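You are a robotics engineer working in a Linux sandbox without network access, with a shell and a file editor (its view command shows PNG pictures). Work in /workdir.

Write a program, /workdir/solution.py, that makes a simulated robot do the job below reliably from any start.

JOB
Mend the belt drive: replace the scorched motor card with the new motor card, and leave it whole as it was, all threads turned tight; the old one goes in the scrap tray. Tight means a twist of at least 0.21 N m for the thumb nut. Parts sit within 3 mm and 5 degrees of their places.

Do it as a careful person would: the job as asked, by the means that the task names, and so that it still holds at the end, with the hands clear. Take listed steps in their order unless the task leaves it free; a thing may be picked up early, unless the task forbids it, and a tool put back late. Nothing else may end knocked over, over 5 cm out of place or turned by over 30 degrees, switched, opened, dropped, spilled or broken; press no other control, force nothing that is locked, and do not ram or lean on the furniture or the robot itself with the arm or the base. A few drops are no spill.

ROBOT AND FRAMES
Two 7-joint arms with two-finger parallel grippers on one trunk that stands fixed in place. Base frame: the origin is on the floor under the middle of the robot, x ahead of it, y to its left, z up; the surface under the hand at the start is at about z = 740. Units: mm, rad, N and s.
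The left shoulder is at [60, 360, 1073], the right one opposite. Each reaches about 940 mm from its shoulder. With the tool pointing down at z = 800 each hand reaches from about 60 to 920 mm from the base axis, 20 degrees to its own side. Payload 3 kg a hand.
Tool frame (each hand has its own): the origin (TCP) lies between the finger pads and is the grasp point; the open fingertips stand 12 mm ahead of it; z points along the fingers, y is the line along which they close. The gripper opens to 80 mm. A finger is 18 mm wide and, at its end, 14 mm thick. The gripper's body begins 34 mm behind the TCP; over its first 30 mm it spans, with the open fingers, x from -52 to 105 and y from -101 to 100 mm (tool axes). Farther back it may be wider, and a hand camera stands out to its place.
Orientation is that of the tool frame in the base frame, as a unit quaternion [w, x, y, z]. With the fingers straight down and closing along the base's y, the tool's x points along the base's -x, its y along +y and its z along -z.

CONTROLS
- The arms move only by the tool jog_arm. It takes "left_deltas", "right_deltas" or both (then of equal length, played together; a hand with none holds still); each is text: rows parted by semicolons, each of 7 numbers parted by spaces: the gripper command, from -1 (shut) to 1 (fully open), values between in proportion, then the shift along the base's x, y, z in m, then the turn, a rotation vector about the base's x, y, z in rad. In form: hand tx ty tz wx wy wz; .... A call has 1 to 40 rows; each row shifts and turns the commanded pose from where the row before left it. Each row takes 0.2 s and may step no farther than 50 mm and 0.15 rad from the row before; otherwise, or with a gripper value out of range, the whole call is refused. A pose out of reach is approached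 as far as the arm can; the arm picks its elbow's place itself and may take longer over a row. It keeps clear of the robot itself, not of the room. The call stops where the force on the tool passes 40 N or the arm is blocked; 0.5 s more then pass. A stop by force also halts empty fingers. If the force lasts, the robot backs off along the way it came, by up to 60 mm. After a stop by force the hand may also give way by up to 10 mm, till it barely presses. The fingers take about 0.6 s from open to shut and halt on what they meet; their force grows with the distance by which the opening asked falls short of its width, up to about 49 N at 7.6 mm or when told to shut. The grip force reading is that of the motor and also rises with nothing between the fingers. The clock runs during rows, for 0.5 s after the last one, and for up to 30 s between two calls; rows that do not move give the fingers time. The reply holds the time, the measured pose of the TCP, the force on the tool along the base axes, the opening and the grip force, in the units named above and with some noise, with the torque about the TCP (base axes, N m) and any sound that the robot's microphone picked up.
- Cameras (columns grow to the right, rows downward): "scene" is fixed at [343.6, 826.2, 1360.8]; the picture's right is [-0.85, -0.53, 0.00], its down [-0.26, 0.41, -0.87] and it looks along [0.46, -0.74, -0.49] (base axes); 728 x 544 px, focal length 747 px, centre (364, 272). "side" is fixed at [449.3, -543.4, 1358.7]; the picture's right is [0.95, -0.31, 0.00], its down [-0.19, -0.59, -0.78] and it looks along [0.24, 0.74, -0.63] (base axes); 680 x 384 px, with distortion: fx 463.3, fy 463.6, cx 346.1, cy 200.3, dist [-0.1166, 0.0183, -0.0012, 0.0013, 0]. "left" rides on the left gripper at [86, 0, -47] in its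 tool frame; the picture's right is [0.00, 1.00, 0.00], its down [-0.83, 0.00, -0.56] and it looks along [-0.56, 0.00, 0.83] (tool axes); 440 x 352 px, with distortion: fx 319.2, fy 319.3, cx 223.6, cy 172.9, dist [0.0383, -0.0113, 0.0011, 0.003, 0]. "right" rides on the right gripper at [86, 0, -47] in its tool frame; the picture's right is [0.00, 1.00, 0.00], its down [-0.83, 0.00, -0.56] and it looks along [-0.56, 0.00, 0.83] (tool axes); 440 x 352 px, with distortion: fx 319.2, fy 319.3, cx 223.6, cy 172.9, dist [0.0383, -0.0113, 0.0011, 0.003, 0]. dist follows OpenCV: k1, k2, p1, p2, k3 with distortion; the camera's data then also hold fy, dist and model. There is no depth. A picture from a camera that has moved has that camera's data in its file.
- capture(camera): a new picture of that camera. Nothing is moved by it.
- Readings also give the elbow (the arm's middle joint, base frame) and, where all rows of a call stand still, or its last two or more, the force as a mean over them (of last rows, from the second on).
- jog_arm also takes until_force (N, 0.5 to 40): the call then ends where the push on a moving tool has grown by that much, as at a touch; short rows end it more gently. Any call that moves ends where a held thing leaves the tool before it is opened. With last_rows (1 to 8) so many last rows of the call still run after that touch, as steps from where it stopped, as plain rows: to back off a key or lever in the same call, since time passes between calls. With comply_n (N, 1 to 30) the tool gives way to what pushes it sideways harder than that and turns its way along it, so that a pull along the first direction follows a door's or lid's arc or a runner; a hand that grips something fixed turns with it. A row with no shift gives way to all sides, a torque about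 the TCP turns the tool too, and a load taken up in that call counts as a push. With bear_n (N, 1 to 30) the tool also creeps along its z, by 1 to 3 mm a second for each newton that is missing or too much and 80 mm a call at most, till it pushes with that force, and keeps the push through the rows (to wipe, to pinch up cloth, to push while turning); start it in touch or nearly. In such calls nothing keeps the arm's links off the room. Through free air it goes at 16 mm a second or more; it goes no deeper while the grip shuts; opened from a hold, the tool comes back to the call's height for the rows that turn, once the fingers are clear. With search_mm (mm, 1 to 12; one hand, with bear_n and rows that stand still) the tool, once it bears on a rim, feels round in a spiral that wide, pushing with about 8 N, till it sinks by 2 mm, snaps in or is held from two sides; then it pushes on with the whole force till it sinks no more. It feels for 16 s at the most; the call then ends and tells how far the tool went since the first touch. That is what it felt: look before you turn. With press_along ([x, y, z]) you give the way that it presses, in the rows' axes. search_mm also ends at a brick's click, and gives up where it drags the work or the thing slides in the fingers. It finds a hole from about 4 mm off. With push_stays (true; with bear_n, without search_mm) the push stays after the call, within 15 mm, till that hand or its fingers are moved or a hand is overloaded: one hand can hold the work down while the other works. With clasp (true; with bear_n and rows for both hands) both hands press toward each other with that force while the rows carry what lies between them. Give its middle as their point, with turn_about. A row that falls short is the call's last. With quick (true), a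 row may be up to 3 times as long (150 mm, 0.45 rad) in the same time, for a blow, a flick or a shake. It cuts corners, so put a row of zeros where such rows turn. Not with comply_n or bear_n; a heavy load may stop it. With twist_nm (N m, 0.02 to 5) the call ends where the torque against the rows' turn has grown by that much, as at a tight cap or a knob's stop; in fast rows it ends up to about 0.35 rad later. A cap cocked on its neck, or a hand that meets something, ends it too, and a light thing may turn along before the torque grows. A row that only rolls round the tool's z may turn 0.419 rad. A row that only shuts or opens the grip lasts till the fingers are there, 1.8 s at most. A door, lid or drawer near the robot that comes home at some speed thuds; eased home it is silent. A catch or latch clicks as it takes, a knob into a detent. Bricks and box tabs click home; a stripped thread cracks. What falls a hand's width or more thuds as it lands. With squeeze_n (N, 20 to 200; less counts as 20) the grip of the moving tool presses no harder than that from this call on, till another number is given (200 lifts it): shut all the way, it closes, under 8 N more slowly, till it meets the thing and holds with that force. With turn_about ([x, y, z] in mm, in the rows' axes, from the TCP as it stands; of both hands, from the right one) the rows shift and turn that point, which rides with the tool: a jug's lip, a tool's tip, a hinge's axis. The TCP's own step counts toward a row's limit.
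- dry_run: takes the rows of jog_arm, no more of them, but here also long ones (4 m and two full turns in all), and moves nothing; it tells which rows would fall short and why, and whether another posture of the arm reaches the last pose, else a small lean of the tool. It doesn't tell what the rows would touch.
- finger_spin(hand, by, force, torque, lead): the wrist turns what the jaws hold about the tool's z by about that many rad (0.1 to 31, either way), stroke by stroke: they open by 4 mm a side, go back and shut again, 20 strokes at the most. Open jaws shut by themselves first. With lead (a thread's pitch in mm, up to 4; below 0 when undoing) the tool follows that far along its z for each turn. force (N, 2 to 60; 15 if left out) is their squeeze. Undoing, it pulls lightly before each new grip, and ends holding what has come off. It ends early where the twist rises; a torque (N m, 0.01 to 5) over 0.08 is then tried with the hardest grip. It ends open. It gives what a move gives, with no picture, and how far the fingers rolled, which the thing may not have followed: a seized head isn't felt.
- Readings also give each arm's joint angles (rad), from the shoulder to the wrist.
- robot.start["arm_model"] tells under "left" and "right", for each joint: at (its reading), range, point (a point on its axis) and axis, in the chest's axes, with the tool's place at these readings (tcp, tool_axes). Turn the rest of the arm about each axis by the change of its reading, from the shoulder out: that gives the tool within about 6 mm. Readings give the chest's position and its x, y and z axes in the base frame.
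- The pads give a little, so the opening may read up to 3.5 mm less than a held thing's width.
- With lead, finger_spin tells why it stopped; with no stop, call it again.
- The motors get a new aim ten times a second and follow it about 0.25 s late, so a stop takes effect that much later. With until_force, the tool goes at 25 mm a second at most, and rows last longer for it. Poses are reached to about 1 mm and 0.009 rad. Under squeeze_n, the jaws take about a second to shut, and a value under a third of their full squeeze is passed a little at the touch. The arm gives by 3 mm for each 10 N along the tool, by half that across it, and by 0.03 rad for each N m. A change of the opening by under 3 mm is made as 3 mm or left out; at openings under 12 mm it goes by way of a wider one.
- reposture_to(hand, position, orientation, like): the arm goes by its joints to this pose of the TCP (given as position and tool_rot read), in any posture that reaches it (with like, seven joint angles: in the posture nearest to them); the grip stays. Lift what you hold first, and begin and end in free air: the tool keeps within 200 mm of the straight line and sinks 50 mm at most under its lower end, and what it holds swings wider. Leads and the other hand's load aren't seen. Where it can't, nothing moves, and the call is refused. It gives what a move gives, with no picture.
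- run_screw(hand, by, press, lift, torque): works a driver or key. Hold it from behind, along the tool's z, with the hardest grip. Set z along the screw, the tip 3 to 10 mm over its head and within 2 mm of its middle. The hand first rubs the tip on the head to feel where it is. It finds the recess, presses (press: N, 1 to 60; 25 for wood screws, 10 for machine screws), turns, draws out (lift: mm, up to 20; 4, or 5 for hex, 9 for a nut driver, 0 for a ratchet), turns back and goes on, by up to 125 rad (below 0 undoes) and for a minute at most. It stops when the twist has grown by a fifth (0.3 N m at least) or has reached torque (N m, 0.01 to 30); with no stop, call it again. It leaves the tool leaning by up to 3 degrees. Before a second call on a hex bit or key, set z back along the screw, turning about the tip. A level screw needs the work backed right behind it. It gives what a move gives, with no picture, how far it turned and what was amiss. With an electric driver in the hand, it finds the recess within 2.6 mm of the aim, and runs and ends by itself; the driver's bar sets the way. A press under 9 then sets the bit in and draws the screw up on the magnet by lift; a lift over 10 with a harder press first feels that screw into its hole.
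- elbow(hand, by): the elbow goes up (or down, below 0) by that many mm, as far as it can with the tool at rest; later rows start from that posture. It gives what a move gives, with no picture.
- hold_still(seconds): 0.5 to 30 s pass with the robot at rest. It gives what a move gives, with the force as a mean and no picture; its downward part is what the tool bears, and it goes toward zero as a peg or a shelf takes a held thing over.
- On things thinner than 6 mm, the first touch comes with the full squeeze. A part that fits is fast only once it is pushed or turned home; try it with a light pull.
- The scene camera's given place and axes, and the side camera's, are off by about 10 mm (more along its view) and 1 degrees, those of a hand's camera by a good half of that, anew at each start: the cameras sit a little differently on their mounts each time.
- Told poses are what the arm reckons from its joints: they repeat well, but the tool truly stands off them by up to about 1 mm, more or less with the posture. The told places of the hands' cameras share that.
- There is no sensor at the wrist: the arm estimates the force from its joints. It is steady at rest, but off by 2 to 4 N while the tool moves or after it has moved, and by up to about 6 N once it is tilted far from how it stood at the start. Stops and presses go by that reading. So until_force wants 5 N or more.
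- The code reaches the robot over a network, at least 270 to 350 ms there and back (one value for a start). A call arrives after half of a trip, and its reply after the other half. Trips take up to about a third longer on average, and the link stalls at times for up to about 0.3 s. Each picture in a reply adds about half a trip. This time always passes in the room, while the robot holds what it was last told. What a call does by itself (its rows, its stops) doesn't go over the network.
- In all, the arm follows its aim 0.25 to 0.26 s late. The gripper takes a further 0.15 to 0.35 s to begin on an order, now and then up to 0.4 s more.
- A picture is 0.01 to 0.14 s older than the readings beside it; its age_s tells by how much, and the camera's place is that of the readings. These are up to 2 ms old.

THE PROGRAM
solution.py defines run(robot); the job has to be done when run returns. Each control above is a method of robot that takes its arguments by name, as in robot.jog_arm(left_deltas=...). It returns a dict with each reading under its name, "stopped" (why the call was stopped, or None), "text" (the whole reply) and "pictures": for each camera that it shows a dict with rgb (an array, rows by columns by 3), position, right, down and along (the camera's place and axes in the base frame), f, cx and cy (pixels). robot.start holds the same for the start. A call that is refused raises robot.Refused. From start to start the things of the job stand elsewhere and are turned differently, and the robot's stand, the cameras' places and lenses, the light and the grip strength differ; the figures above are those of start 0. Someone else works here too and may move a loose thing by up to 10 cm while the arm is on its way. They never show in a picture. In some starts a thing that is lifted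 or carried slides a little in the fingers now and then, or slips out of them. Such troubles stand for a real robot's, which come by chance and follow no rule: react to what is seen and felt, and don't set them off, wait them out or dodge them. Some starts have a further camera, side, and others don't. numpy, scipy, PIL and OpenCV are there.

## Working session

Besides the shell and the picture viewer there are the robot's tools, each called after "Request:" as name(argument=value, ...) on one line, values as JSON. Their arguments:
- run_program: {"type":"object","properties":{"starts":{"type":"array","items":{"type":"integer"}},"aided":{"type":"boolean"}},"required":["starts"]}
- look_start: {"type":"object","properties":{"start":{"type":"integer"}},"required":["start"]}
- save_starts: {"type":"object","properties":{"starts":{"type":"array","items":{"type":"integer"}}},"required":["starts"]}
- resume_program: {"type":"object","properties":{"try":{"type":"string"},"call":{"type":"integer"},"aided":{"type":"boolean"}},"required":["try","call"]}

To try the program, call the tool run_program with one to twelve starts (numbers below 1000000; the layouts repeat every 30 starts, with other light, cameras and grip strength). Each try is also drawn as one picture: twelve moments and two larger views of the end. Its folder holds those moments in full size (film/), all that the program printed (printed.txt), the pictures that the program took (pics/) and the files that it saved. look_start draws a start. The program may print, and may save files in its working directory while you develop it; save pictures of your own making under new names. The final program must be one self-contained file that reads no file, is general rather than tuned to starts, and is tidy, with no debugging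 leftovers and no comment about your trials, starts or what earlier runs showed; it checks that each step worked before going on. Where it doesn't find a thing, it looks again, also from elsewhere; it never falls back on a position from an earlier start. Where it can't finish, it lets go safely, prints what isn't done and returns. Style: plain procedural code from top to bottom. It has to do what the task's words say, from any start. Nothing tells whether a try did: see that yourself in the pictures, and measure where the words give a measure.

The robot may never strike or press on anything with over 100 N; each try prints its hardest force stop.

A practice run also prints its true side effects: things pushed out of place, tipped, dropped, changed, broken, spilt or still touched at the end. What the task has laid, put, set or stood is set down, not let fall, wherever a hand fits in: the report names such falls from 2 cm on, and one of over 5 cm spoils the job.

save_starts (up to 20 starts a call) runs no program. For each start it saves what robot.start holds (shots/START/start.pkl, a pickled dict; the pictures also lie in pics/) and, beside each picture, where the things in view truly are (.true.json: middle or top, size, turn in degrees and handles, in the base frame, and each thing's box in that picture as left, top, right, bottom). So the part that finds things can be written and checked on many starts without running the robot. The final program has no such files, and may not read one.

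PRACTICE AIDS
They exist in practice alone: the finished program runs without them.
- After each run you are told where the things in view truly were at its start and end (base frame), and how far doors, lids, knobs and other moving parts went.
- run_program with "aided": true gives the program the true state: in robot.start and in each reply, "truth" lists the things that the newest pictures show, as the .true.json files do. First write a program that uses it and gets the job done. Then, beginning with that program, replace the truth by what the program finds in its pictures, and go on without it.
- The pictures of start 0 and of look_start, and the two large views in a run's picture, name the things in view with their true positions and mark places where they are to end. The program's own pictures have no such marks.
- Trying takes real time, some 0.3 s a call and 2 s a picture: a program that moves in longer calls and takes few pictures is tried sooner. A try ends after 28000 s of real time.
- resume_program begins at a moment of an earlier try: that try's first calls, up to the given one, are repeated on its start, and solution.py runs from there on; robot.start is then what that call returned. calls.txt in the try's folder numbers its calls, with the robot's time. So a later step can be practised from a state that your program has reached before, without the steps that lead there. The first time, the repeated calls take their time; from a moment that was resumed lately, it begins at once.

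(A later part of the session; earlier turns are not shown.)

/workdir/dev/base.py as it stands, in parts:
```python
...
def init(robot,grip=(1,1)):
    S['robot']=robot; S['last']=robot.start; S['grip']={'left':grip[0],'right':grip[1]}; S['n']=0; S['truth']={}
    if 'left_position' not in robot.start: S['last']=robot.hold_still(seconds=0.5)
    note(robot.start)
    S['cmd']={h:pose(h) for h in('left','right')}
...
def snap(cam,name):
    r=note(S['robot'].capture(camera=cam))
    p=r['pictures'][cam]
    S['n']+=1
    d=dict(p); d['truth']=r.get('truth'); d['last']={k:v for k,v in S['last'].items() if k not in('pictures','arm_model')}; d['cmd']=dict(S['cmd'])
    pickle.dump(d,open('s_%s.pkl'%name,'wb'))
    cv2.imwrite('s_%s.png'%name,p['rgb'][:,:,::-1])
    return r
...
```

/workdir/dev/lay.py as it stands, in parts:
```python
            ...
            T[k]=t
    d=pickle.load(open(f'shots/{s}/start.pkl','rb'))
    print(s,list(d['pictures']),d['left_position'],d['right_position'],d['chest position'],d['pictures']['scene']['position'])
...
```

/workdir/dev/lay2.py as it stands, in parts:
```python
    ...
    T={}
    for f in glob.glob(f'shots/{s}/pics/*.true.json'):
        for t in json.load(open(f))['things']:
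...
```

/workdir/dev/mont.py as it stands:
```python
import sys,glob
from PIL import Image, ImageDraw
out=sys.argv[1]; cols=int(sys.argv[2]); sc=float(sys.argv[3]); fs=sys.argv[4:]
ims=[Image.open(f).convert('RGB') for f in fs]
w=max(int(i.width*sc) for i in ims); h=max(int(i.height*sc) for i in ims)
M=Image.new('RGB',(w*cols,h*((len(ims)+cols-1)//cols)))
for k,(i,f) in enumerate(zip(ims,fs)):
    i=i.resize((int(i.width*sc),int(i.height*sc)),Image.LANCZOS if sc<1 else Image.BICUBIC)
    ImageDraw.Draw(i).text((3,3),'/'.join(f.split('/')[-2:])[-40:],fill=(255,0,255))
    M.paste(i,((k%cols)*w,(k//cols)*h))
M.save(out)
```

```bash
cd /workdir; ls runs; d=$(ls -d runs/* | tail -1); cut -c1-260 $d/printed.txt
```

```text
003_start0
004_start0
005_start0
005_start9
006_start0
 t=227.0/509 [738.6, 177.5, 929.6] e [-0.4 -0.5 -0.4] [-0.2  0.1 -0.4] F [-1.2, 0.7, -2.5] T [-0.3, -0.09, 0.09] w 75.9 ff 0.1 j7 -0.93 
 t=230.8/513 [738.8, 177.9, 856.4] e [-0.2 -0.1 -0.6] [-0.1 -0.1 -0.3] F [-0.8, 0.7, -1.6] T [-0.25, -0.02, 0.02] w 75.9 ff 0.1 j7 -0.93 
grip 0 t=233.5/517 [738.8, 178.0, 856.5] e [-0.2  0.  -0.5] [-0.1 -0.1 -0.3] F [-0.7, 0.7, -1.7] T [-0.24, 0.0, 0.03] w 57.8 ff 24.1 j7 -0.93 
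 t=235.6/525 [738.9, 178.1, 871.4] e [-0.1  0.1 -0.6] [-0.1 -0.1 -0.3] F [-1.1, 1.1, -3.7] T [-0.18, -0.02, -0.28] w 57.8 ff 23.7 j7 -0.93 
   TRUE fan plate [739.0, 178.0, 842.0] [170.0, 100.0, 21.0] -71.0 0 [832.0, 853.0]
   TRUE air filter [739.0, 178.0, 871.0] [58.0, 58.0, 14.0] -71.0 0 [864.0, 878.0]
 t=237.3/530 [738.4, 177.6, 931.3] e [-0.6 -0.4 -0.7] [-0.1 -0.2 -0.4] F [-0.4, 0.0, -3.7] T [-0.08, -0.14, 0.11] w 57.8 ff 23.9 j7 -0.94 
 t=239.0/534 [739.6, 328.8, 929.5] e [-0.4 -1.2 -0.5] [-0.1 -0.2  0.1] F [-1.2, 0.6, -3.2] T [-0.11, -0.07, 0.13] w 57.8 ff 24.2 j7 -1.47 
 t=240.7/539 [740.3, 329.1, 789.7] e [ 0.3 -0.9 -0.3] [-0.1 -0.3 -0.3] F [-0.9, 0.7, -2.9] T [-0.19, 0.03, -0.05] w 57.8 ff 24.3 j7 -1.46 
 t=243.5/545 [740.2, 329.6, 752.5] e [0. 0. 0.] [0. 0. 0.] F [-2.4, 0.1, -2.8] T [-0.1, -0.09, 0.12] w 57.8 ff 23.8 j7 -1.45 ["stopped in row 2 (left hand): the force on the tool changed by as much as was asked; the commanded pose now lies on the row's line"]
grip 76 t=245.0/548 [740.2, 329.6, 752.6] e [0.  0.  0.1] [0. 0. 0.] F [-1.9, 0.3, -2.9] T [-0.13, -0.07, 0.09] w 75.6 ff 0.1 j7 -1.45 
   TRUE air filter [740.0, 329.0, 747.0] [58.0, 58.0, 14.0] -90.0 0 [740.0, 754.0]
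 t=247.3/551 [739.2, 330.2, 930.0] e [-0.8  0.2  0. ] [0. 0. 0.] F [0.6, 0.0, -3.4] T [-0.26, -0.03, -0.06] w 75.6 ff 0.0 j7 -1.47 
 t=251.0/555 [745.1, 180.2, 943.9] e [-0.2 -0.   0.2] [0.2 0.1 0.3] F [0.5, 0.4, -2.4] T [-0.17, 0.3, -0.07] w 75.6 ff 0.1 j7 0.51 
 t=253.5/559 [693.6, 162.2, 920.5] e [ 0.3 -0.1 -0.1] [0.2 0.1 0.1] F [-1.0, 1.6, -3.2] T [-0.23, -0.16, 0.01] w 75.6 ff 0.1 j7 0.99 
 t=257.4/563 [738.4, 177.6, 929.4] e [-0.6 -0.4 -0.6] [-0.  -0.3 -0.2] F [-0.5, 0.2, -2.4] T [-0.19, 0.1, -0.04] w 70.7 ff 0.1 j7 -0.89 
 t=261.5/566 [738.9, 178.4, 849.1] e [-0.1  0.4  0.1] [-0.  -0.3 -0. ] F [-0.9, 0.5, -1.6] T [-0.05, -0.07, 0.24] w 70.7 ff 0.1 j7 -0.87 
grip 0 t=264.1/571 [738.8, 178.5, 848.7] e [-0.2  0.5 -0.3] [-0.  -0.3 -0. ] F [-1.5, 1.0, 1.4] T [0.01, 0.25, 0.2] w 49.7 ff 49.0 j7 -0.87 
 t=266.1/576 [738.7, 178.2, 863.8] e [-0.3  0.2 -0.2] [-0.  -0.3 -0. ] F [-1.1, 0.3, -5.6] T [0.01, -0.07, -0.16] w 49.7 ff 48.6 j7 -0.88 
   TRUE fan plate [739.0, 177.0, 858.0] [170.0, 100.0, 21.0] -71.0 0 [847.0, 868.0]
 t=268.3/581 [738.9, 178.0, 923.8] e [-0.1 -0.  -0.2] [-0.  -0.3 -0. ] F [-0.9, 0.5, -5.5] T [-0.19, -0.01, -0.15] w 49.7 ff 48.8 j7 -0.89 
 t=270.9/586 [609.8, 0.4, 929.4] e [-0.2  0.4 -0.6] [ 0.1 -0.2  0.1] F [0.4, 0.6, -4.8] T [-0.18, 0.08, -0.05] w 49.7 ff 49.3 j7 -0.85 
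 t=272.6/590 [609.7, -0.5, 789.8] e [-0.3 -0.5 -0.2] [ 0.  -0.1  0.1] F [0.0, 1.1, -3.9] T [-0.23, 0.08, 0.04] w 49.7 ff 49.1 j7 -0.79 
 t=275.1/595 [609.9, -0.6, 756.6] e [0. 0. 0.] [0. 0. 0.] F [-0.9, 0.3, 1.8] T [-0.41, 0.49, 0.11] w 49.7 ff 48.9 j7 -0.79 ["stopped in row 2 (left hand): the force on the tool changed by as much as was asked; the commanded pose now lies on the row's line"]
grip 70 t=276.6/597 [609.8, -0.5, 756.6] e [-0.1  0.1  0. ] [ 0.   0.  -0.1] F [0.9, 0.3, -0.8] T [0.0, 0.15, 0.16] w 69.7 ff 0.1 j7 -0.79 
   TRUE fan plate [610.0, -1.0, 750.0] [170.0, 100.0, 21.0] -90.0 0 [740.0, 761.0]
 t=279.0/600 [609.6, 1.0, 949.5] e [-0.4  1.  -0.5] [0. 0. 0.] F [-1.9, 0.5, -3.3] T [-0.16, -0.2, 0.0] w 79.7 ff 0.1 j7 -0.87 
 t=282.6/605 [746.7, 181.5, 926.8] e [0.  0.8 0.1] [-0.2  0.1 -0.1] F [-1.2, -0.3, -4.3] T [0.01, 0.05, 0.05] w 79.7 ff 0.1 j7 0.50 
   TRUE drive chassis [739.0, 178.0, 810.0] [180.0, 122.0, 141.0] -71.0 0 [740.0, 881.0]
   TRUE card comb [726.0, 218.0, 814.0] [14.0, 84.0, 19.0] -71.0 0 [804.0, 823.0]
   TRUE card comb [753.0, 138.0, 814.0] [14.0, 84.0, 19.0] -71.0 0 [804.0, 823.0]
   TRUE air filter [740.0, 329.0, 747.0] [58.0, 58.0, 14.0] -90.0 0 [740.0, 754.0]
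   TRUE drive cover [641.0, 599.0, 794.0] [180.0, 122.0, 108.0] -90.0 0 [740.0, 848.0]
   TRUE speed card [768.0, 188.0, 791.0] [138.0, 10.0, 72.0] -71.0 0 [755.0, 827.0]
   TRUE motor card [836.0, 451.0, 781.0] [138.0, 10.0, 72.0] -102.0 0 [745.0, 817.0]
   TRUE brake card [711.0, 168.0, 791.0] [138.0, 10.0, 72.0] -71.0 0 [755.0, 827.0]
   TRUE thumb nut [600.0, 350.0, 748.0] [28.0, 28.0, 17.0] 50.0 0 [740.0, 757.0]
   TRUE thumb nut [600.0, 410.0, 748.0] [28.0, 28.0, 17.0] 72.0 0 [740.0, 757.0]
   TRUE scorched motor card [739.0, 178.0, 791.0] [138.0, 10.0, 72.0] -71.0 0 [755.0, 827.0]
   TRUE scrap [757.0, -99.0, 744.0] [184.0, 114.0] -90.0
   TRUE leaflet [997.0, 231.0, 873.0] [420.0, 193.0, 265.0] -90.0 0 [740.0, 1005.0]
   TRUE scrap tray [757.0, -99.0, 752.0] [190.0, 120.0, 25.0] -90.0 0 [740.0, 765.0]
   TRUE card holder [836.0, 451.0, 752.0] [160.0, 48.0, 24.0] -102.0 0 [740.0, 764.0]
 t=285.1/608 [684.4, 160.1, 911.5] e [-0.3  0.8  0.3] [ 0.1 -0.3 -0.2] F [-1.7, 0.3, -1.7] T [-0.18, -0.19, 0.01] w 79.7 ff 0.1 j7 0.93 
 t=288.0/612 [719.4, 187.6, 924.7] e [-0.7  0.4 -0.3] [-0.2 -0.3 -0.3] F [0.4, 1.8, -3.1] T [-0.26, 0.2, -0.06] w 79.7 ff 0.1 j7 -0.16 
 t=290.8/617 [741.8, 171.0, 926.4] e [ 0.1  0.7 -0.3] [-0.1  0.2 -0.3] F [-1.1, 1.3, -2.3] T [-0.28, -0.1, 0.01] w 79.7 ff 0.0 j7 -0.79 
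 t=294.4/625 [739.1, 178.5, 950.0] e [0.1 0.5 0. ] [ 0.2 -0.1 -0.3] F [0.6, 0.5, -2.2] T [-0.1, 0.24, -0.06] w 15.9 ff 0.0 j7 -0.89 
 t=296.2/627 [738.6, 178.2, 860.3] e [-0.4  0.2  0.3] [ 0.2 -0.1 -0.3] F [-1.4, 1.2, -2.5] T [-0.14, -0.03, 0.0] w 15.9 ff 0.0 j7 -0.87 
probe card t=298.8/630 [739.1, 178.9, 821.9] e [ 0.1  0.9 -0.1] [ 0.2 -0.1 -0.5] F [0.3, 1.0, -4.1] T [-0.16, 0.12, 0.08] w 15.9 ff 0.0 j7 -0.87 
 t=302.1/638 [738.4, 178.7, 950.1] e [-0.6  0.7  0.1] [-0.1  0.  -0.5] F [-1.0, -0.5, -4.1] T [-0.02, 0.07, -0.13] w 15.9 ff 0.1 j7 -0.90 
 t=305.6/644 [752.8, 139.1, 950.3] e [0.1 0.8 0.3] [ 0.  -0.1 -0.2] F [-2.9, 0.8, -3.9] T [-0.16, -0.29, 0.03] w 21.9 ff 0.1 j7 0.63 
 t=307.4/647 [752.6, 138.8, 870.3] e [-0.1  0.5  0.3] [ 0.  -0.1 -0.2] F [-1.7, -0.2, -2.4] T [-0.06, -0.11, 0.04] w 21.9 ff 0.1 j7 0.63 
probe comb t=309.1/649 [752.3, 139.4, 862.2] e [0. 0. 0.] [0. 0. 0.] F [-0.4, 1.7, -3.1] T [-0.11, -0.06, 0.08] w 21.6 ff 0.0 j7 0.63 ["stopped in row 1 (left hand): the force on the tool changed by as much as was asked; the commanded pose now lies on the row'
 t=312.2/658 [752.5, 138.3, 949.8] e [-0.2  0.  -0.2] [ 0.1  0.  -0.1] F [0.4, -1.4, -2.6] T [0.19, 0.06, 0.01] w 21.9 ff 0.0 j7 0.63 
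```

```bash
cd /workdir; python3 dev/mont.py v/a.png 2 1.8 runs/006_start0/s_{in0,in1,in2,in3}.png; python3 dev/mont.py v/b.png 3 1.1 runs/006_start0/s_{filter_up,fan0,fan1,fan_up,fan_up2,probe0}.png; python3 -c "
from PIL import Image
M=Image.new('RGB',(1600,600))
M.paste(Image.open('runs/006_start0/s_sc0.png').crop((250,170,550,470)).resize((600,600),Image.BICUBIC),(0,0))
M.paste(Image.open('runs/006_start0/s_sd0.png').crop((290,50,457,250)).resize((500,600),Image.BICUBIC),(600,0))
M.paste(Image.open('runs/006_start0/s_sd1.png').crop((290,50,457,250)).resize((500,600),Image.BICUBIC),(1100,0))
M.save('v/c.png')"
```

```text
(no output)
```

View /workdir/v/a.png

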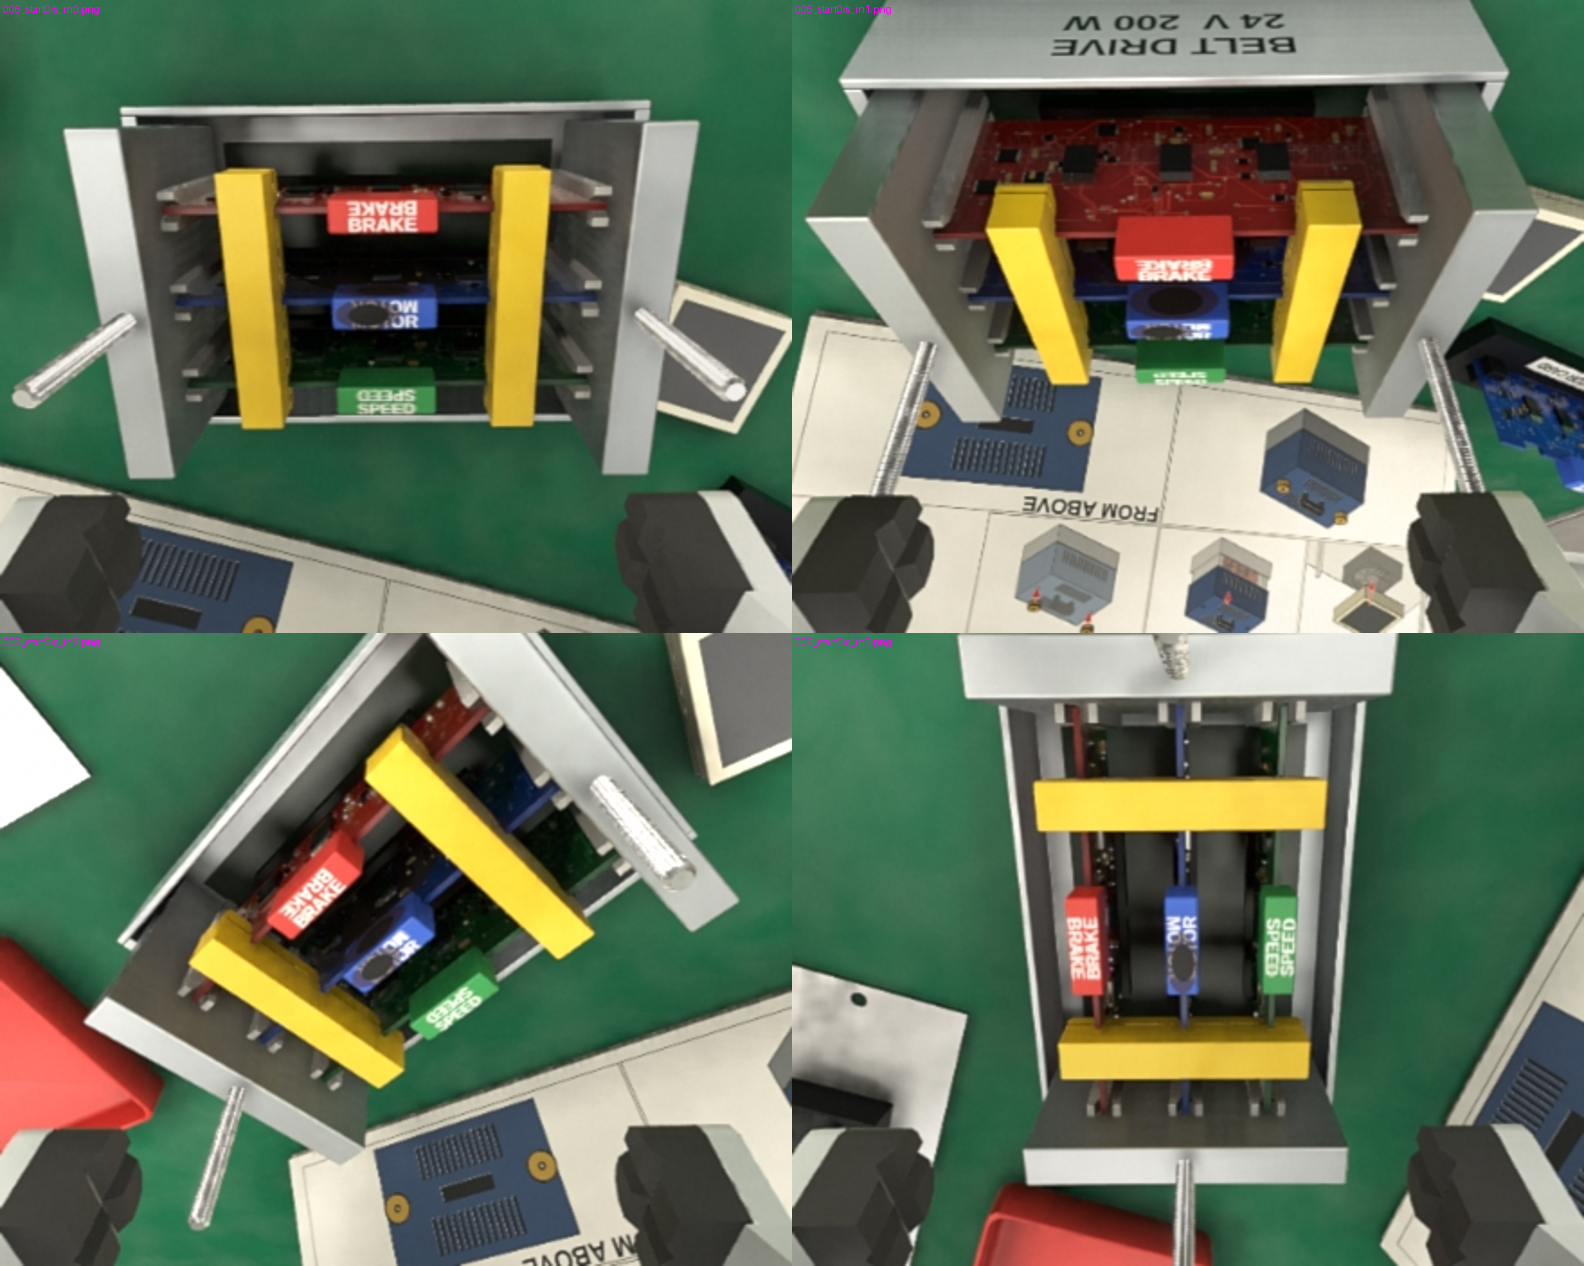

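View /workdir/v/b.png

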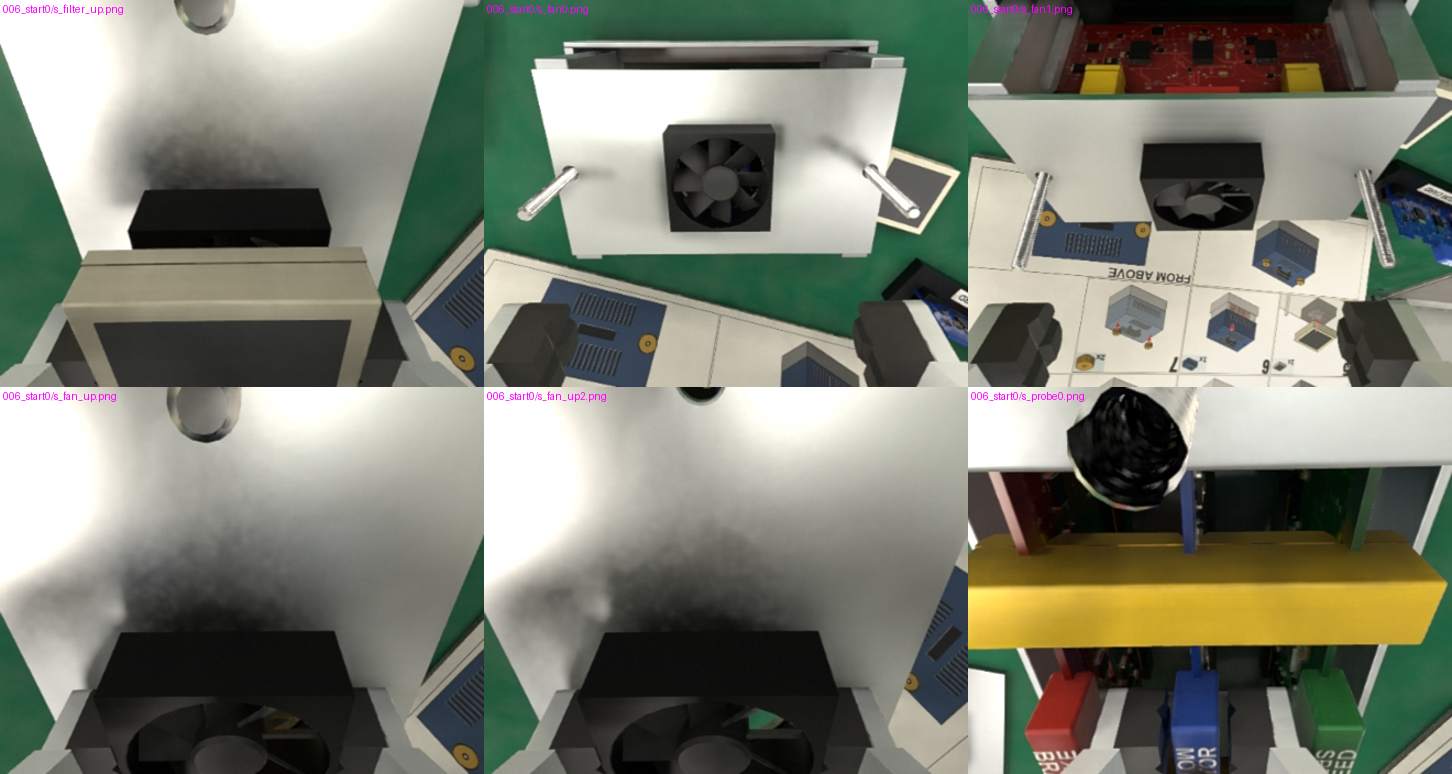

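View /workdir/v/c.png

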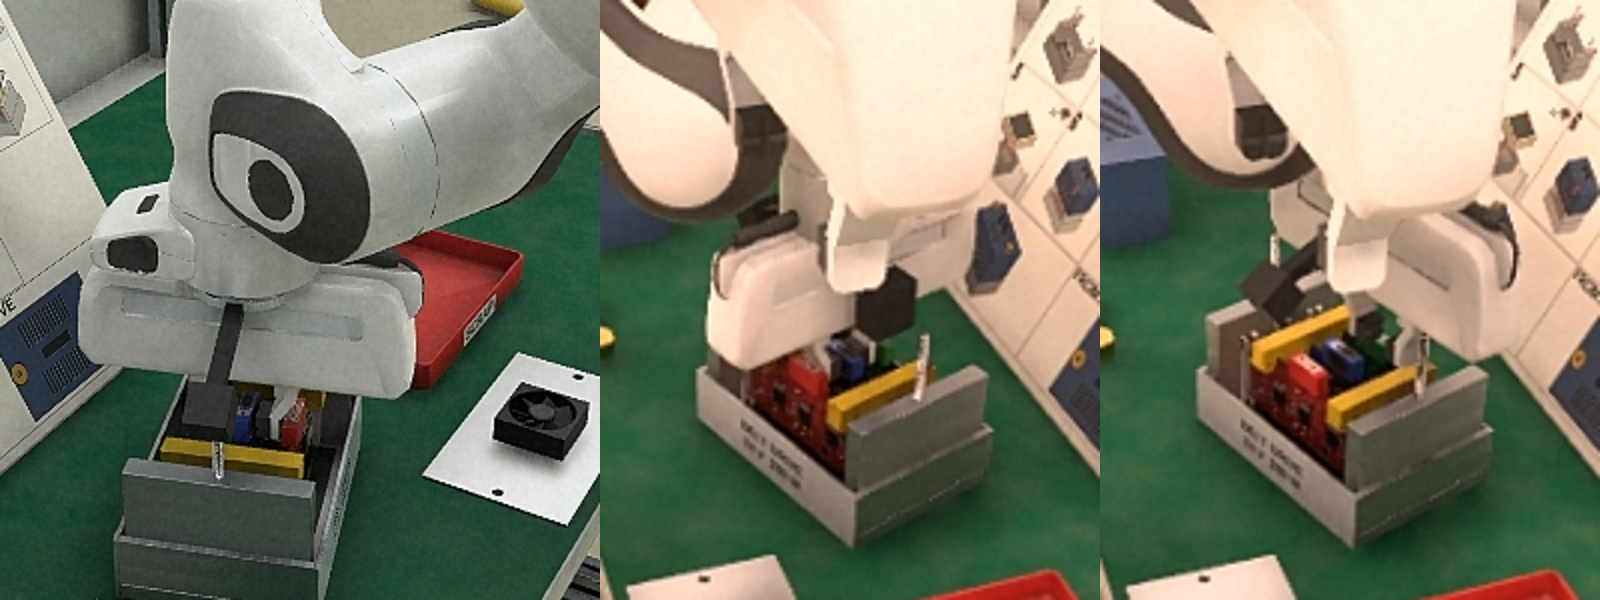

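```bash
cd /workdir; cat > dev/topd.py <<'E'
import json,glob,pickle,numpy as np,cv2,sys
def proj(p,P):
    d=P-p['position']; z=d@p['along']; x=d@p['right']/z; y=d@p['down']/z
    k1,k2,p1,p2,k3=p.get('dist',np.zeros(5)); r=x*x+y*y; s=1+k1*r+k2*r*r
    u=(x*s+2*p1*x*y+p2*(r+2*x*x))*p['f']+p['cx']; v=(y*s+p1*(r+2*y*y)+2*p2*x*y)*p.get('fy',p['f'])+p['cy']
    bad=(z<1)|(r>1.2); u[bad]=-1
    return u,v
sc=4.0
X,Y=np.meshgrid(np.arange(1300,400,-sc),np.arange(900,-500,-sc),indexing='ij')
P=np.stack([X,Y,np.full_like(X,740)],-1)
px=lambda x,y:(int((900-y)/sc),int((1300-x)/sc))
tiles=[]
for s in range(30):
    d=pickle.load(open(f'shots/{s}/start.pkl','rb'))
    M=np.zeros(X.shape+(3,),np.uint8); G=np.zeros(X.shape,bool)
    for c in('left','right','side','scene'):
        p=d['pictures'][c]; u,v=proj(p,P); im=cv2.remap(p['rgb'],u.astype('f4'),v.astype('f4'),cv2.INTER_LINEAR)
        f=im.astype(float); g=(f[...,1]>1.25*f[...,0])&(f[...,1]>1.1*f[...,2])
        put=(M.sum(-1)==0)|(g&~G); M[put]=im[put]; G|=g
    T={}
    for f in glob.glob(f'shots/{s}/pics/*.true.json'):
        for t in json.load(open(f))['things']: T[t['name']]=t
    for n in('drive chassis','motor card','scrap'):
        t=T[n]; c=t.get('centre',t.get('top')); a=np.radians(t['yaw']); w,h=t['size'][:2]
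        if n=='motor card': w,h=160,48
        q=[px(c[0]+np.cos(a)*i*w/2-np.sin(a)*j*h/2,c[1]+np.sin(a)*i*w/2+np.cos(a)*j*h/2) for i,j in((1,1),(1,-1),(-1,-1),(-1,1))]
        cv2.polylines(M,[np.array(q)],True,(255,255,0),1)
    cv2.circle(M,px(60,360),int(800/sc),(255,0,255),1); cv2.circle(M,px(60,-360),int(800/sc),(0,255,255),1)
    cv2.line(M,px(600,900),px(600,-500),(255,255,255),1)
    cv2.putText(M,str(s),(4,16),0,0.6,(255,0,0),2)
    tiles.append(M)
cv2.imwrite('v/a.png',np.vstack([np.hstack(tiles[i*5:i*5+5]) for i in range(6)])[:,:,::-1])
E
python3 dev/topd.py
```

```text
(no output)
```

View /workdir/v/a.png

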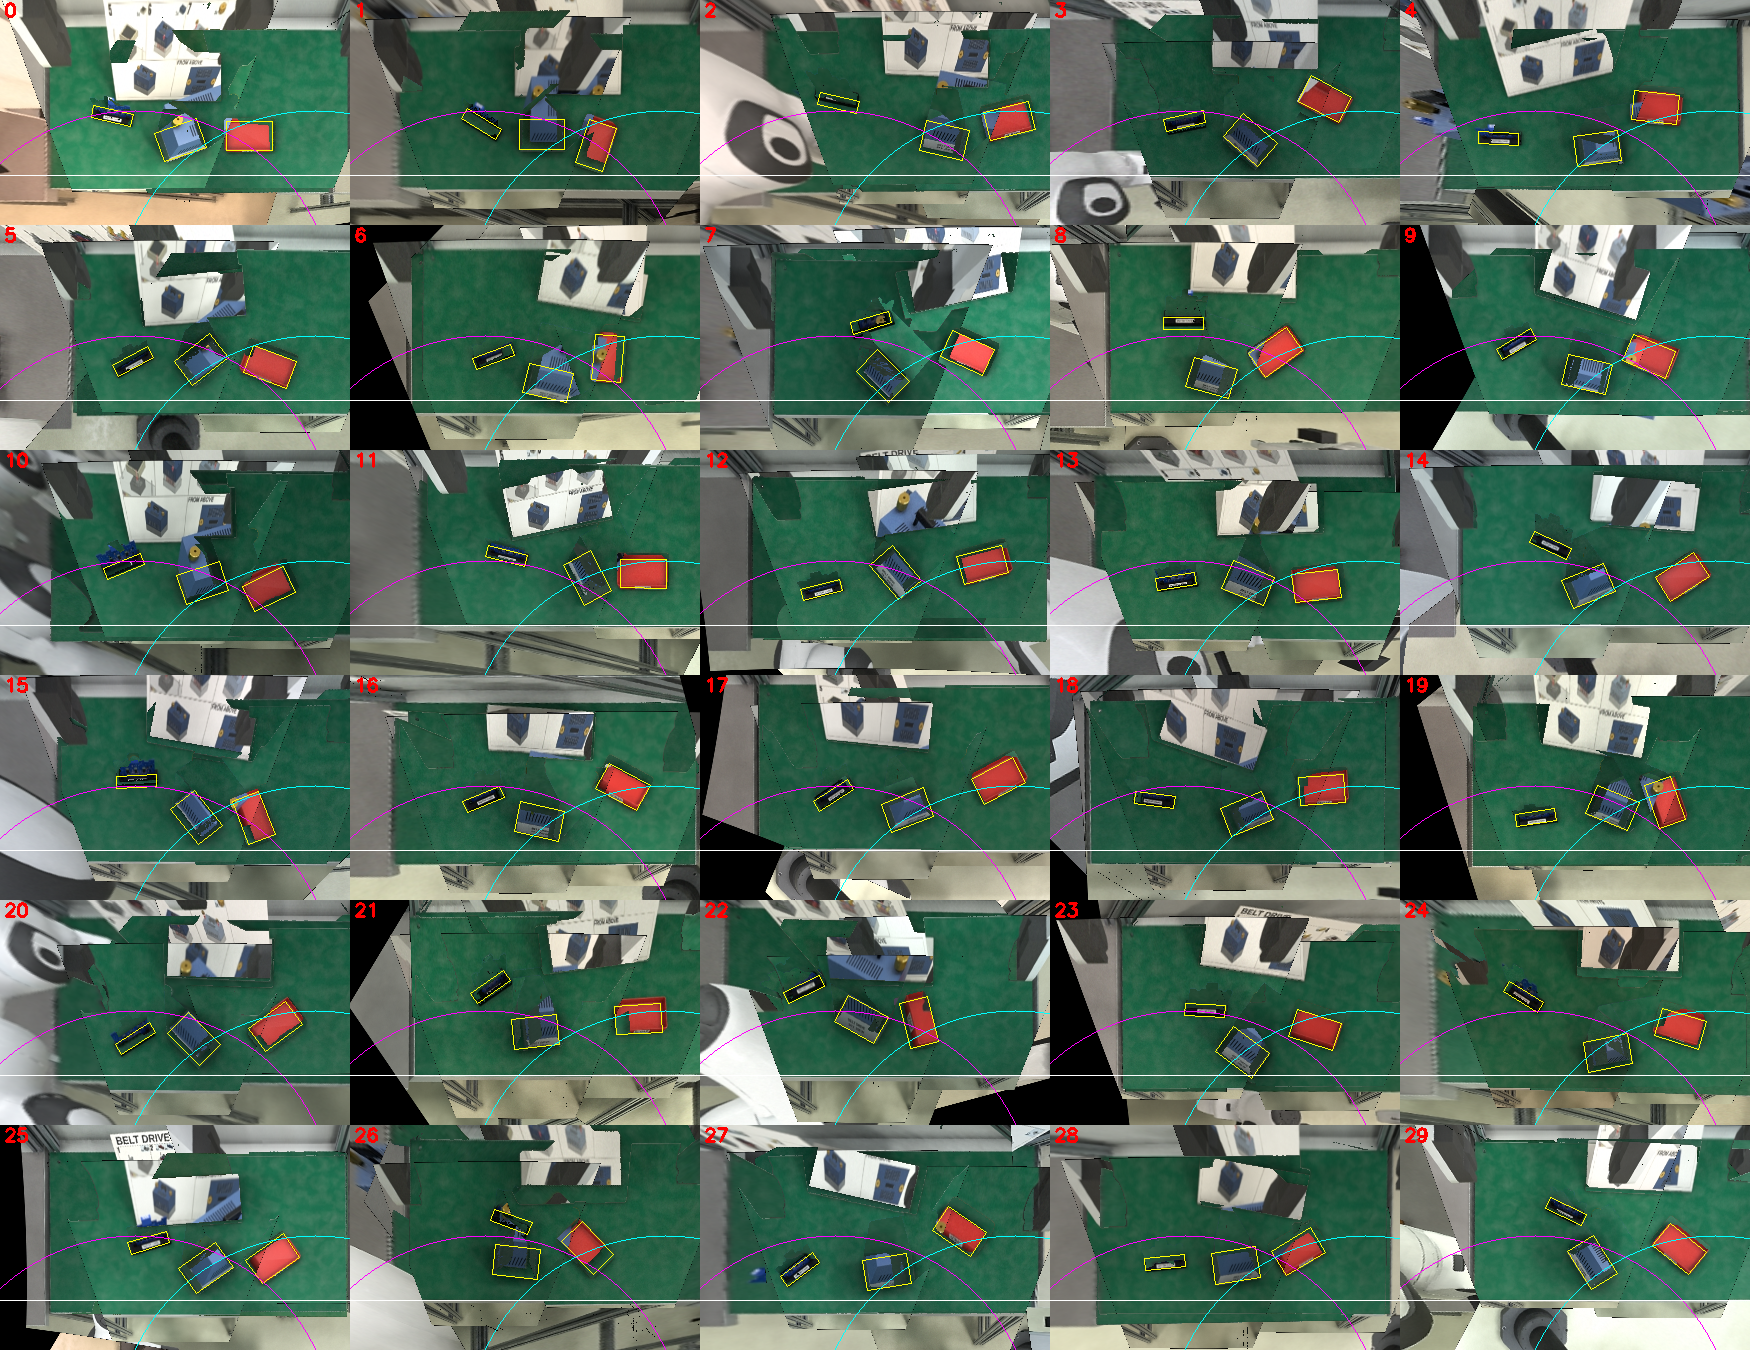

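```bash
cd /workdir; grep -m1 -A1 still runs/005_start9/printed.txt | cut -c1-150; cat > dev/geo.py <<'E'
import pickle,numpy as np,cv2
from scipy.spatial.transform import Rotation as Rot
from scipy.optimize import least_squares
np.set_printoptions(precision=2,suppress=True,linewidth=200)
def load(run,n): return pickle.load(open(f'/workdir/runs/{run}/s_{n}.pkl','rb'))
def K(p): return np.array([[p['f'],0,p['cx']],[0,p['fy'],p['cy']],[0,0,1]])
def pnp(p,obj,img):
    ok,r,t=cv2.solvePnP(np.array(obj,float),np.array(img,float),K(p),p['dist'],flags=cv2.SOLVEPNP_SQPNP)
    r,t=cv2.solvePnPRefineLM(np.array(obj,float),np.array(img,float),K(p),p['dist'],r,t)
    return r,t
def rectify(p,r,t,z,ext,sc):
    X,Y=np.meshgrid(np.arange(-ext[0],ext[0]+1e-6,1/sc),np.arange(ext[1],-ext[1]-1e-6,-1/sc))
    P=np.stack([X,Y,np.full_like(X,z)],-1).reshape(-1,3)
    uv=cv2.projectPoints(P,r,t,K(p),p['dist'])[0].reshape(X.shape+(2,)).astype('f4')
    return cv2.remap(p['rgb'],uv[...,0],uv[...,1],cv2.INTER_CUBIC)
E
cd dev; python3 - <<'E'
from geo import *
p=load('003_start0','top')
g=cv2.cvtColor(p['rgb'],cv2.COLOR_RGB2GRAY)
c=np.array([[114/2,(899-704)/2],[592/2,(860-704)/2],[603/2,(1172-704)/2],[162/2,(1202-704)/2]],'f4')
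b=p['rgb'][...,2].astype('f4')
c=cv2.cornerSubPix(b,c.reshape(-1,1,2),(5,5),(-1,-1),(3,50,0.001)).reshape(-1,2);print(c)
obj=[[90,-61,0],[-90,-61,0],[-90,61,0],[90,61,0]]
r,t=pnp(p,obj,c); print(cv2.projectPoints(np.array(obj,float),r,t,K(p),p['dist'])[0].reshape(-1,2)-c)
im=rectify(p,r,t,0,(100,70),5)
cv2.imwrite('../v/a.png',im[:,:,::-1])
m=(im.astype(int).sum(-1)<270).astype('u1')
n,l,st,ce=cv2.connectedComponentsWithStats(m)
o=[(ce[i,0]/5-100,70-ce[i,1]/5,st[i,2]/5,st[i,3]/5,st[i,4]/25) for i in range(1,n) if 60<st[i,4]/25<160]
for q in sorted(o,key=lambda q:(q[1]>0,q[0])): print(np.round(q,2))
E
```

```text
still t=9.2/14 [702.4, 152.2, 888.6] F [2.7, 0.3, 1.2] T [-0.03, 0.05, 0.04] w 13.9 ff 44.0 j7 -1.40 
 t=11.3/21 [699.5, 152.9, 889.2] F [4.3, -1.2, -22.7] T [0.21, -0.36, -0.02] w 13.9 ff 44.3 j7 -1.40 
[[ 56.12  97.07]
 [295.4   77.56]
 [301.14 234.02]
 [ 81.   249.  ]]
[[-0.   -0.14]
 [-0.06 -0.02]
 [-0.06  0.06]
 [ 0.13  0.11]]
[-42.11 -33.82   2.8   31.8   79.48]
[-35.09 -33.82   2.8   31.6   78.32]
[-28.08 -33.85   2.8   31.8   78.72]
[-21.1  -33.87   2.8   31.6   78.4 ]
[-14.1  -33.7    2.8   31.6   78.04]
[ -7.11 -33.64   2.8   31.6   76.48]
[ -0.11 -33.7    2.6   31.6   73.4 ]
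[  6.91 -33.88   2.8   31.4   70.84]
[ 13.9  -33.83   2.6   31.6   68.92]
[ 20.9  -33.8    2.6   31.4   67.48]
[ 27.91 -33.8    2.4   31.4   65.48]
[ 34.93 -33.74   2.4   31.4   65.04]
[ 41.93 -33.82   2.4   31.4   65.32]
[-42.01  33.53   3.2   32.    89.52]
[-35.    33.35   3.4   32.    93.  ]
[-28.05  33.04   3.6   32.2   95.16]
[-21.04  33.04   3.4   32.    94.56]
[-14.05  33.19   3.4   32.2   92.56]
[-7.04 33.14  3.4  32.   91.52]
[-0.02 33.24  3.4  32.   91.  ]
[ 6.96 33.33  3.4  32.   91.28]
[13.96 33.26  3.2  32.   90.12]
[20.97 33.29  3.2  31.8  85.88]
[27.96 33.43  3.   31.6  82.8 ]
[34.97 33.53  3.   31.6  81.88]
[41.98 33.81  2.8  31.8  79.8 ]
```

```bash
cd /workdir; python3 dev/mont.py v/a.png 6 0.65 $(for i in $(seq 0 29); do echo shots/$i/pics/000_left.png; done); python3 - <<'E'
import pickle,numpy as np
for s in range(30):
    d=pickle.load(open(f'shots/{s}/start.pkl','rb')); o='%2d'%s
    for c in('left','right'):
        p=d['pictures'][c]; f=p['rgb'].astype(float); g=(f[...,1]>1.25*f[...,0])&(f[...,1]>1.1*f[...,2])
        o+=' | %s %s f=%.0f c=%.0f,%.0f k=%.3f'%(p['rgb'].shape[:2],np.median(f[g],0),p['f'],p['cx'],p['cy'],p['dist'][0])
        q=d[c+'_tool_rot']
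        from scipy.spatial.transform import Rotation as Rot
        R=Rot.from_quat([*q[1:],q[0]]).as_matrix()
        if c=='left': o+=' %s %s'%(np.round(R.T@(p['position']-d[c+'_position']),0),np.round(R.T@p['along'],2))
    print(o)
E
```

```text
 0 | (352, 440) [ 62. 142.  99.] f=319 c=224,173 k=0.038 [ 86.  -1. -47.] [-0.56  0.    0.83] | (352, 440) [ 49. 120.  86.] f=319 c=224,173 k=0.038
 1 | (352, 440) [35. 85. 59.] f=319 c=224,173 k=0.038 [ 86.  -0. -47.] [-0.56  0.    0.83] | (352, 440) [35. 84. 58.] f=319 c=224,173 k=0.038
 2 | (352, 440) [37. 90. 65.] f=319 c=224,173 k=0.038 [ 86.  -0. -47.] [-0.56  0.    0.83] | (352, 440) [ 40. 101.  76.] f=319 c=224,173 k=0.038
 3 | (352, 440) [27. 72. 52.] f=319 c=224,173 k=0.038 [ 86.  -0. -47.] [-0.56  0.    0.83] | (352, 440) [33. 84. 63.] f=319 c=224,173 k=0.038
 4 | (352, 440) [36. 90. 65.] f=319 c=224,173 k=0.038 [ 86.   0. -47.] [-0.56 -0.    0.83] | (352, 440) [37. 95. 71.] f=319 c=224,173 k=0.038
 5 | (352, 440) [ 42. 104.  76.] f=319 c=224,173 k=0.038 [ 85.  -0. -47.] [-0.56 -0.    0.83] | (352, 440) [ 41. 106.  77.] f=319 c=224,173 k=0.038
 6 | (352, 440) [34. 91. 62.] f=319 c=224,173 k=0.038 [ 86.   0. -47.] [-0.56 -0.    0.83] | (352, 440) [41. 97. 66.] f=319 c=224,173 k=0.038
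 7 | (352, 440) [29. 81. 60.] f=319 c=224,173 k=0.038 [ 86.   0. -47.] [-0.56 -0.    0.83] | (352, 440) [ 56. 139. 106.] f=319 c=224,173 k=0.038
 8 | (352, 440) [ 43. 103.  71.] f=319 c=224,173 k=0.038 [ 86.  -0. -47.] [-0.56  0.    0.83] | (352, 440) [ 49. 109.  76.] f=319 c=224,173 k=0.038
 9 | (352, 440) [ 43. 107.  80.] f=319 c=224,173 k=0.038 [ 86.   1. -48.] [-0.56  0.    0.83] | (352, 440) [ 40. 107.  82.] f=319 c=224,173 k=0.038
10 | (352, 440) [38. 95. 71.] f=319 c=224,173 k=0.038 [ 86.  -0. -47.] [-0.56  0.    0.83] | (352, 440) [28. 76. 55.] f=319 c=224,173 k=0.038
11 | (352, 440) [ 39. 100.  73.] f=319 c=224,173 k=0.038 [ 85.   0. -47.] [-0.56 -0.    0.83] | (352, 440) [ 42. 103.  73.] f=319 c=224,173 k=0.038
12 | (352, 440) [ 41. 102.  74.] f=319 c=224,173 k=0.038 [ 86.   0. -47.] [-0.56  0.    0.83] | (352, 440) [35. 92. 68.] f=319 c=224,173 k=0.038
13 | (352, 440) [ 42. 100.  70.] f=319 c=224,173 k=0.038 [ 86.   0. -47.] [-0.56 -0.    0.83] | (352, 440) [39. 99. 70.] f=319 c=224,173 k=0.038
14 | (352, 440) [ 40. 105.  81.] f=319 c=224,173 k=0.038 [ 86.   0. -47.] [-0.56 -0.    0.83] | (352, 440) [37. 93. 70.] f=319 c=224,173 k=0.038
15 | (352, 440) [39. 95. 72.] f=319 c=224,173 k=0.038 [ 85.  -0. -47.] [-0.56  0.    0.83] | (352, 440) [33. 87. 66.] f=319 c=224,173 k=0.038
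16 | (352, 440) [36. 92. 67.] f=319 c=224,173 k=0.038 [ 85.  -0. -47.] [-0.56  0.    0.83] | (352, 440) [ 47. 112.  80.] f=319 c=224,173 k=0.038
17 | (352, 440) [35. 88. 65.] f=319 c=224,173 k=0.038 [ 86.  -0. -47.] [-0.56 -0.    0.83] | (352, 440) [39. 92. 66.] f=319 c=224,173 k=0.038
18 | (352, 440) [31. 76. 56.] f=319 c=224,173 k=0.038 [ 85.  -0. -47.] [-0.56  0.    0.83] | (352, 440) [36. 88. 67.] f=319 c=224,173 k=0.038
19 | (352, 440) [40. 99. 71.] f=319 c=224,173 k=0.038 [ 86.   0. -47.] [-0.56  0.    0.83] | (352, 440) [32. 90. 64.] f=319 c=224,173 k=0.038
20 | (352, 440) [36. 91. 68.] f=319 c=224,173 k=0.038 [ 86.  -0. -47.] [-0.56  0.    0.83] | (352, 440) [40. 95. 71.] f=319 c=224,173 k=0.038
21 | (352, 440) [39. 96. 66.] f=319 c=224,173 k=0.038 [ 86.   1. -47.] [-0.56 -0.    0.83] | (352, 440) [37. 93. 64.] f=319 c=224,173 k=0.038
22 | (352, 440) [34. 90. 64.] f=319 c=224,173 k=0.038 [ 86.   0. -47.] [-0.56 -0.    0.83] | (352, 440) [33. 90. 66.] f=319 c=224,173 k=0.038
23 | (352, 440) [40. 97. 69.] f=319 c=224,173 k=0.038 [ 85.  -0. -47.] [-0.56  0.    0.83] | (352, 440) [32. 85. 60.] f=319 c=224,173 k=0.038
24 | (352, 440) [37. 84. 55.] f=319 c=224,173 k=0.038 [ 86.  -0. -47.] [-0.56  0.    0.83] | (352, 440) [ 41. 101.  70.] f=319 c=224,173 k=0.038
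25 | (352, 440) [ 46. 111.  83.] f=319 c=224,173 k=0.038 [ 86.  -0. -47.] [-0.56 -0.    0.83] | (352, 440) [ 50. 117.  87.] f=319 c=224,173 k=0.038
26 | (352, 440) [29. 79. 55.] f=319 c=224,173 k=0.038 [ 86.  -0. -47.] [-0.56  0.    0.83] | (352, 440) [38. 92. 65.] f=319 c=224,173 k=0.038
27 | (352, 440) [38. 98. 74.] f=319 c=224,173 k=0.038 [ 86.  -0. -47.] [-0.56 -0.    0.83] | (352, 440) [37. 97. 71.] f=319 c=224,173 k=0.038
28 | (352, 440) [34. 85. 59.] f=319 c=224,173 k=0.038 [ 85.   0. -47.] [-0.56  0.    0.83] | (352, 440) [36. 90. 65.] f=319 c=224,173 k=0.038
29 | (352, 440) [ 44. 110.  80.] f=319 c=224,173 k=0.038 [ 86.  -0. -47.] [-0.56 -0.    0.83] | (352, 440) [ 45. 116.  86.] f=319 c=224,173 k=0.038
```

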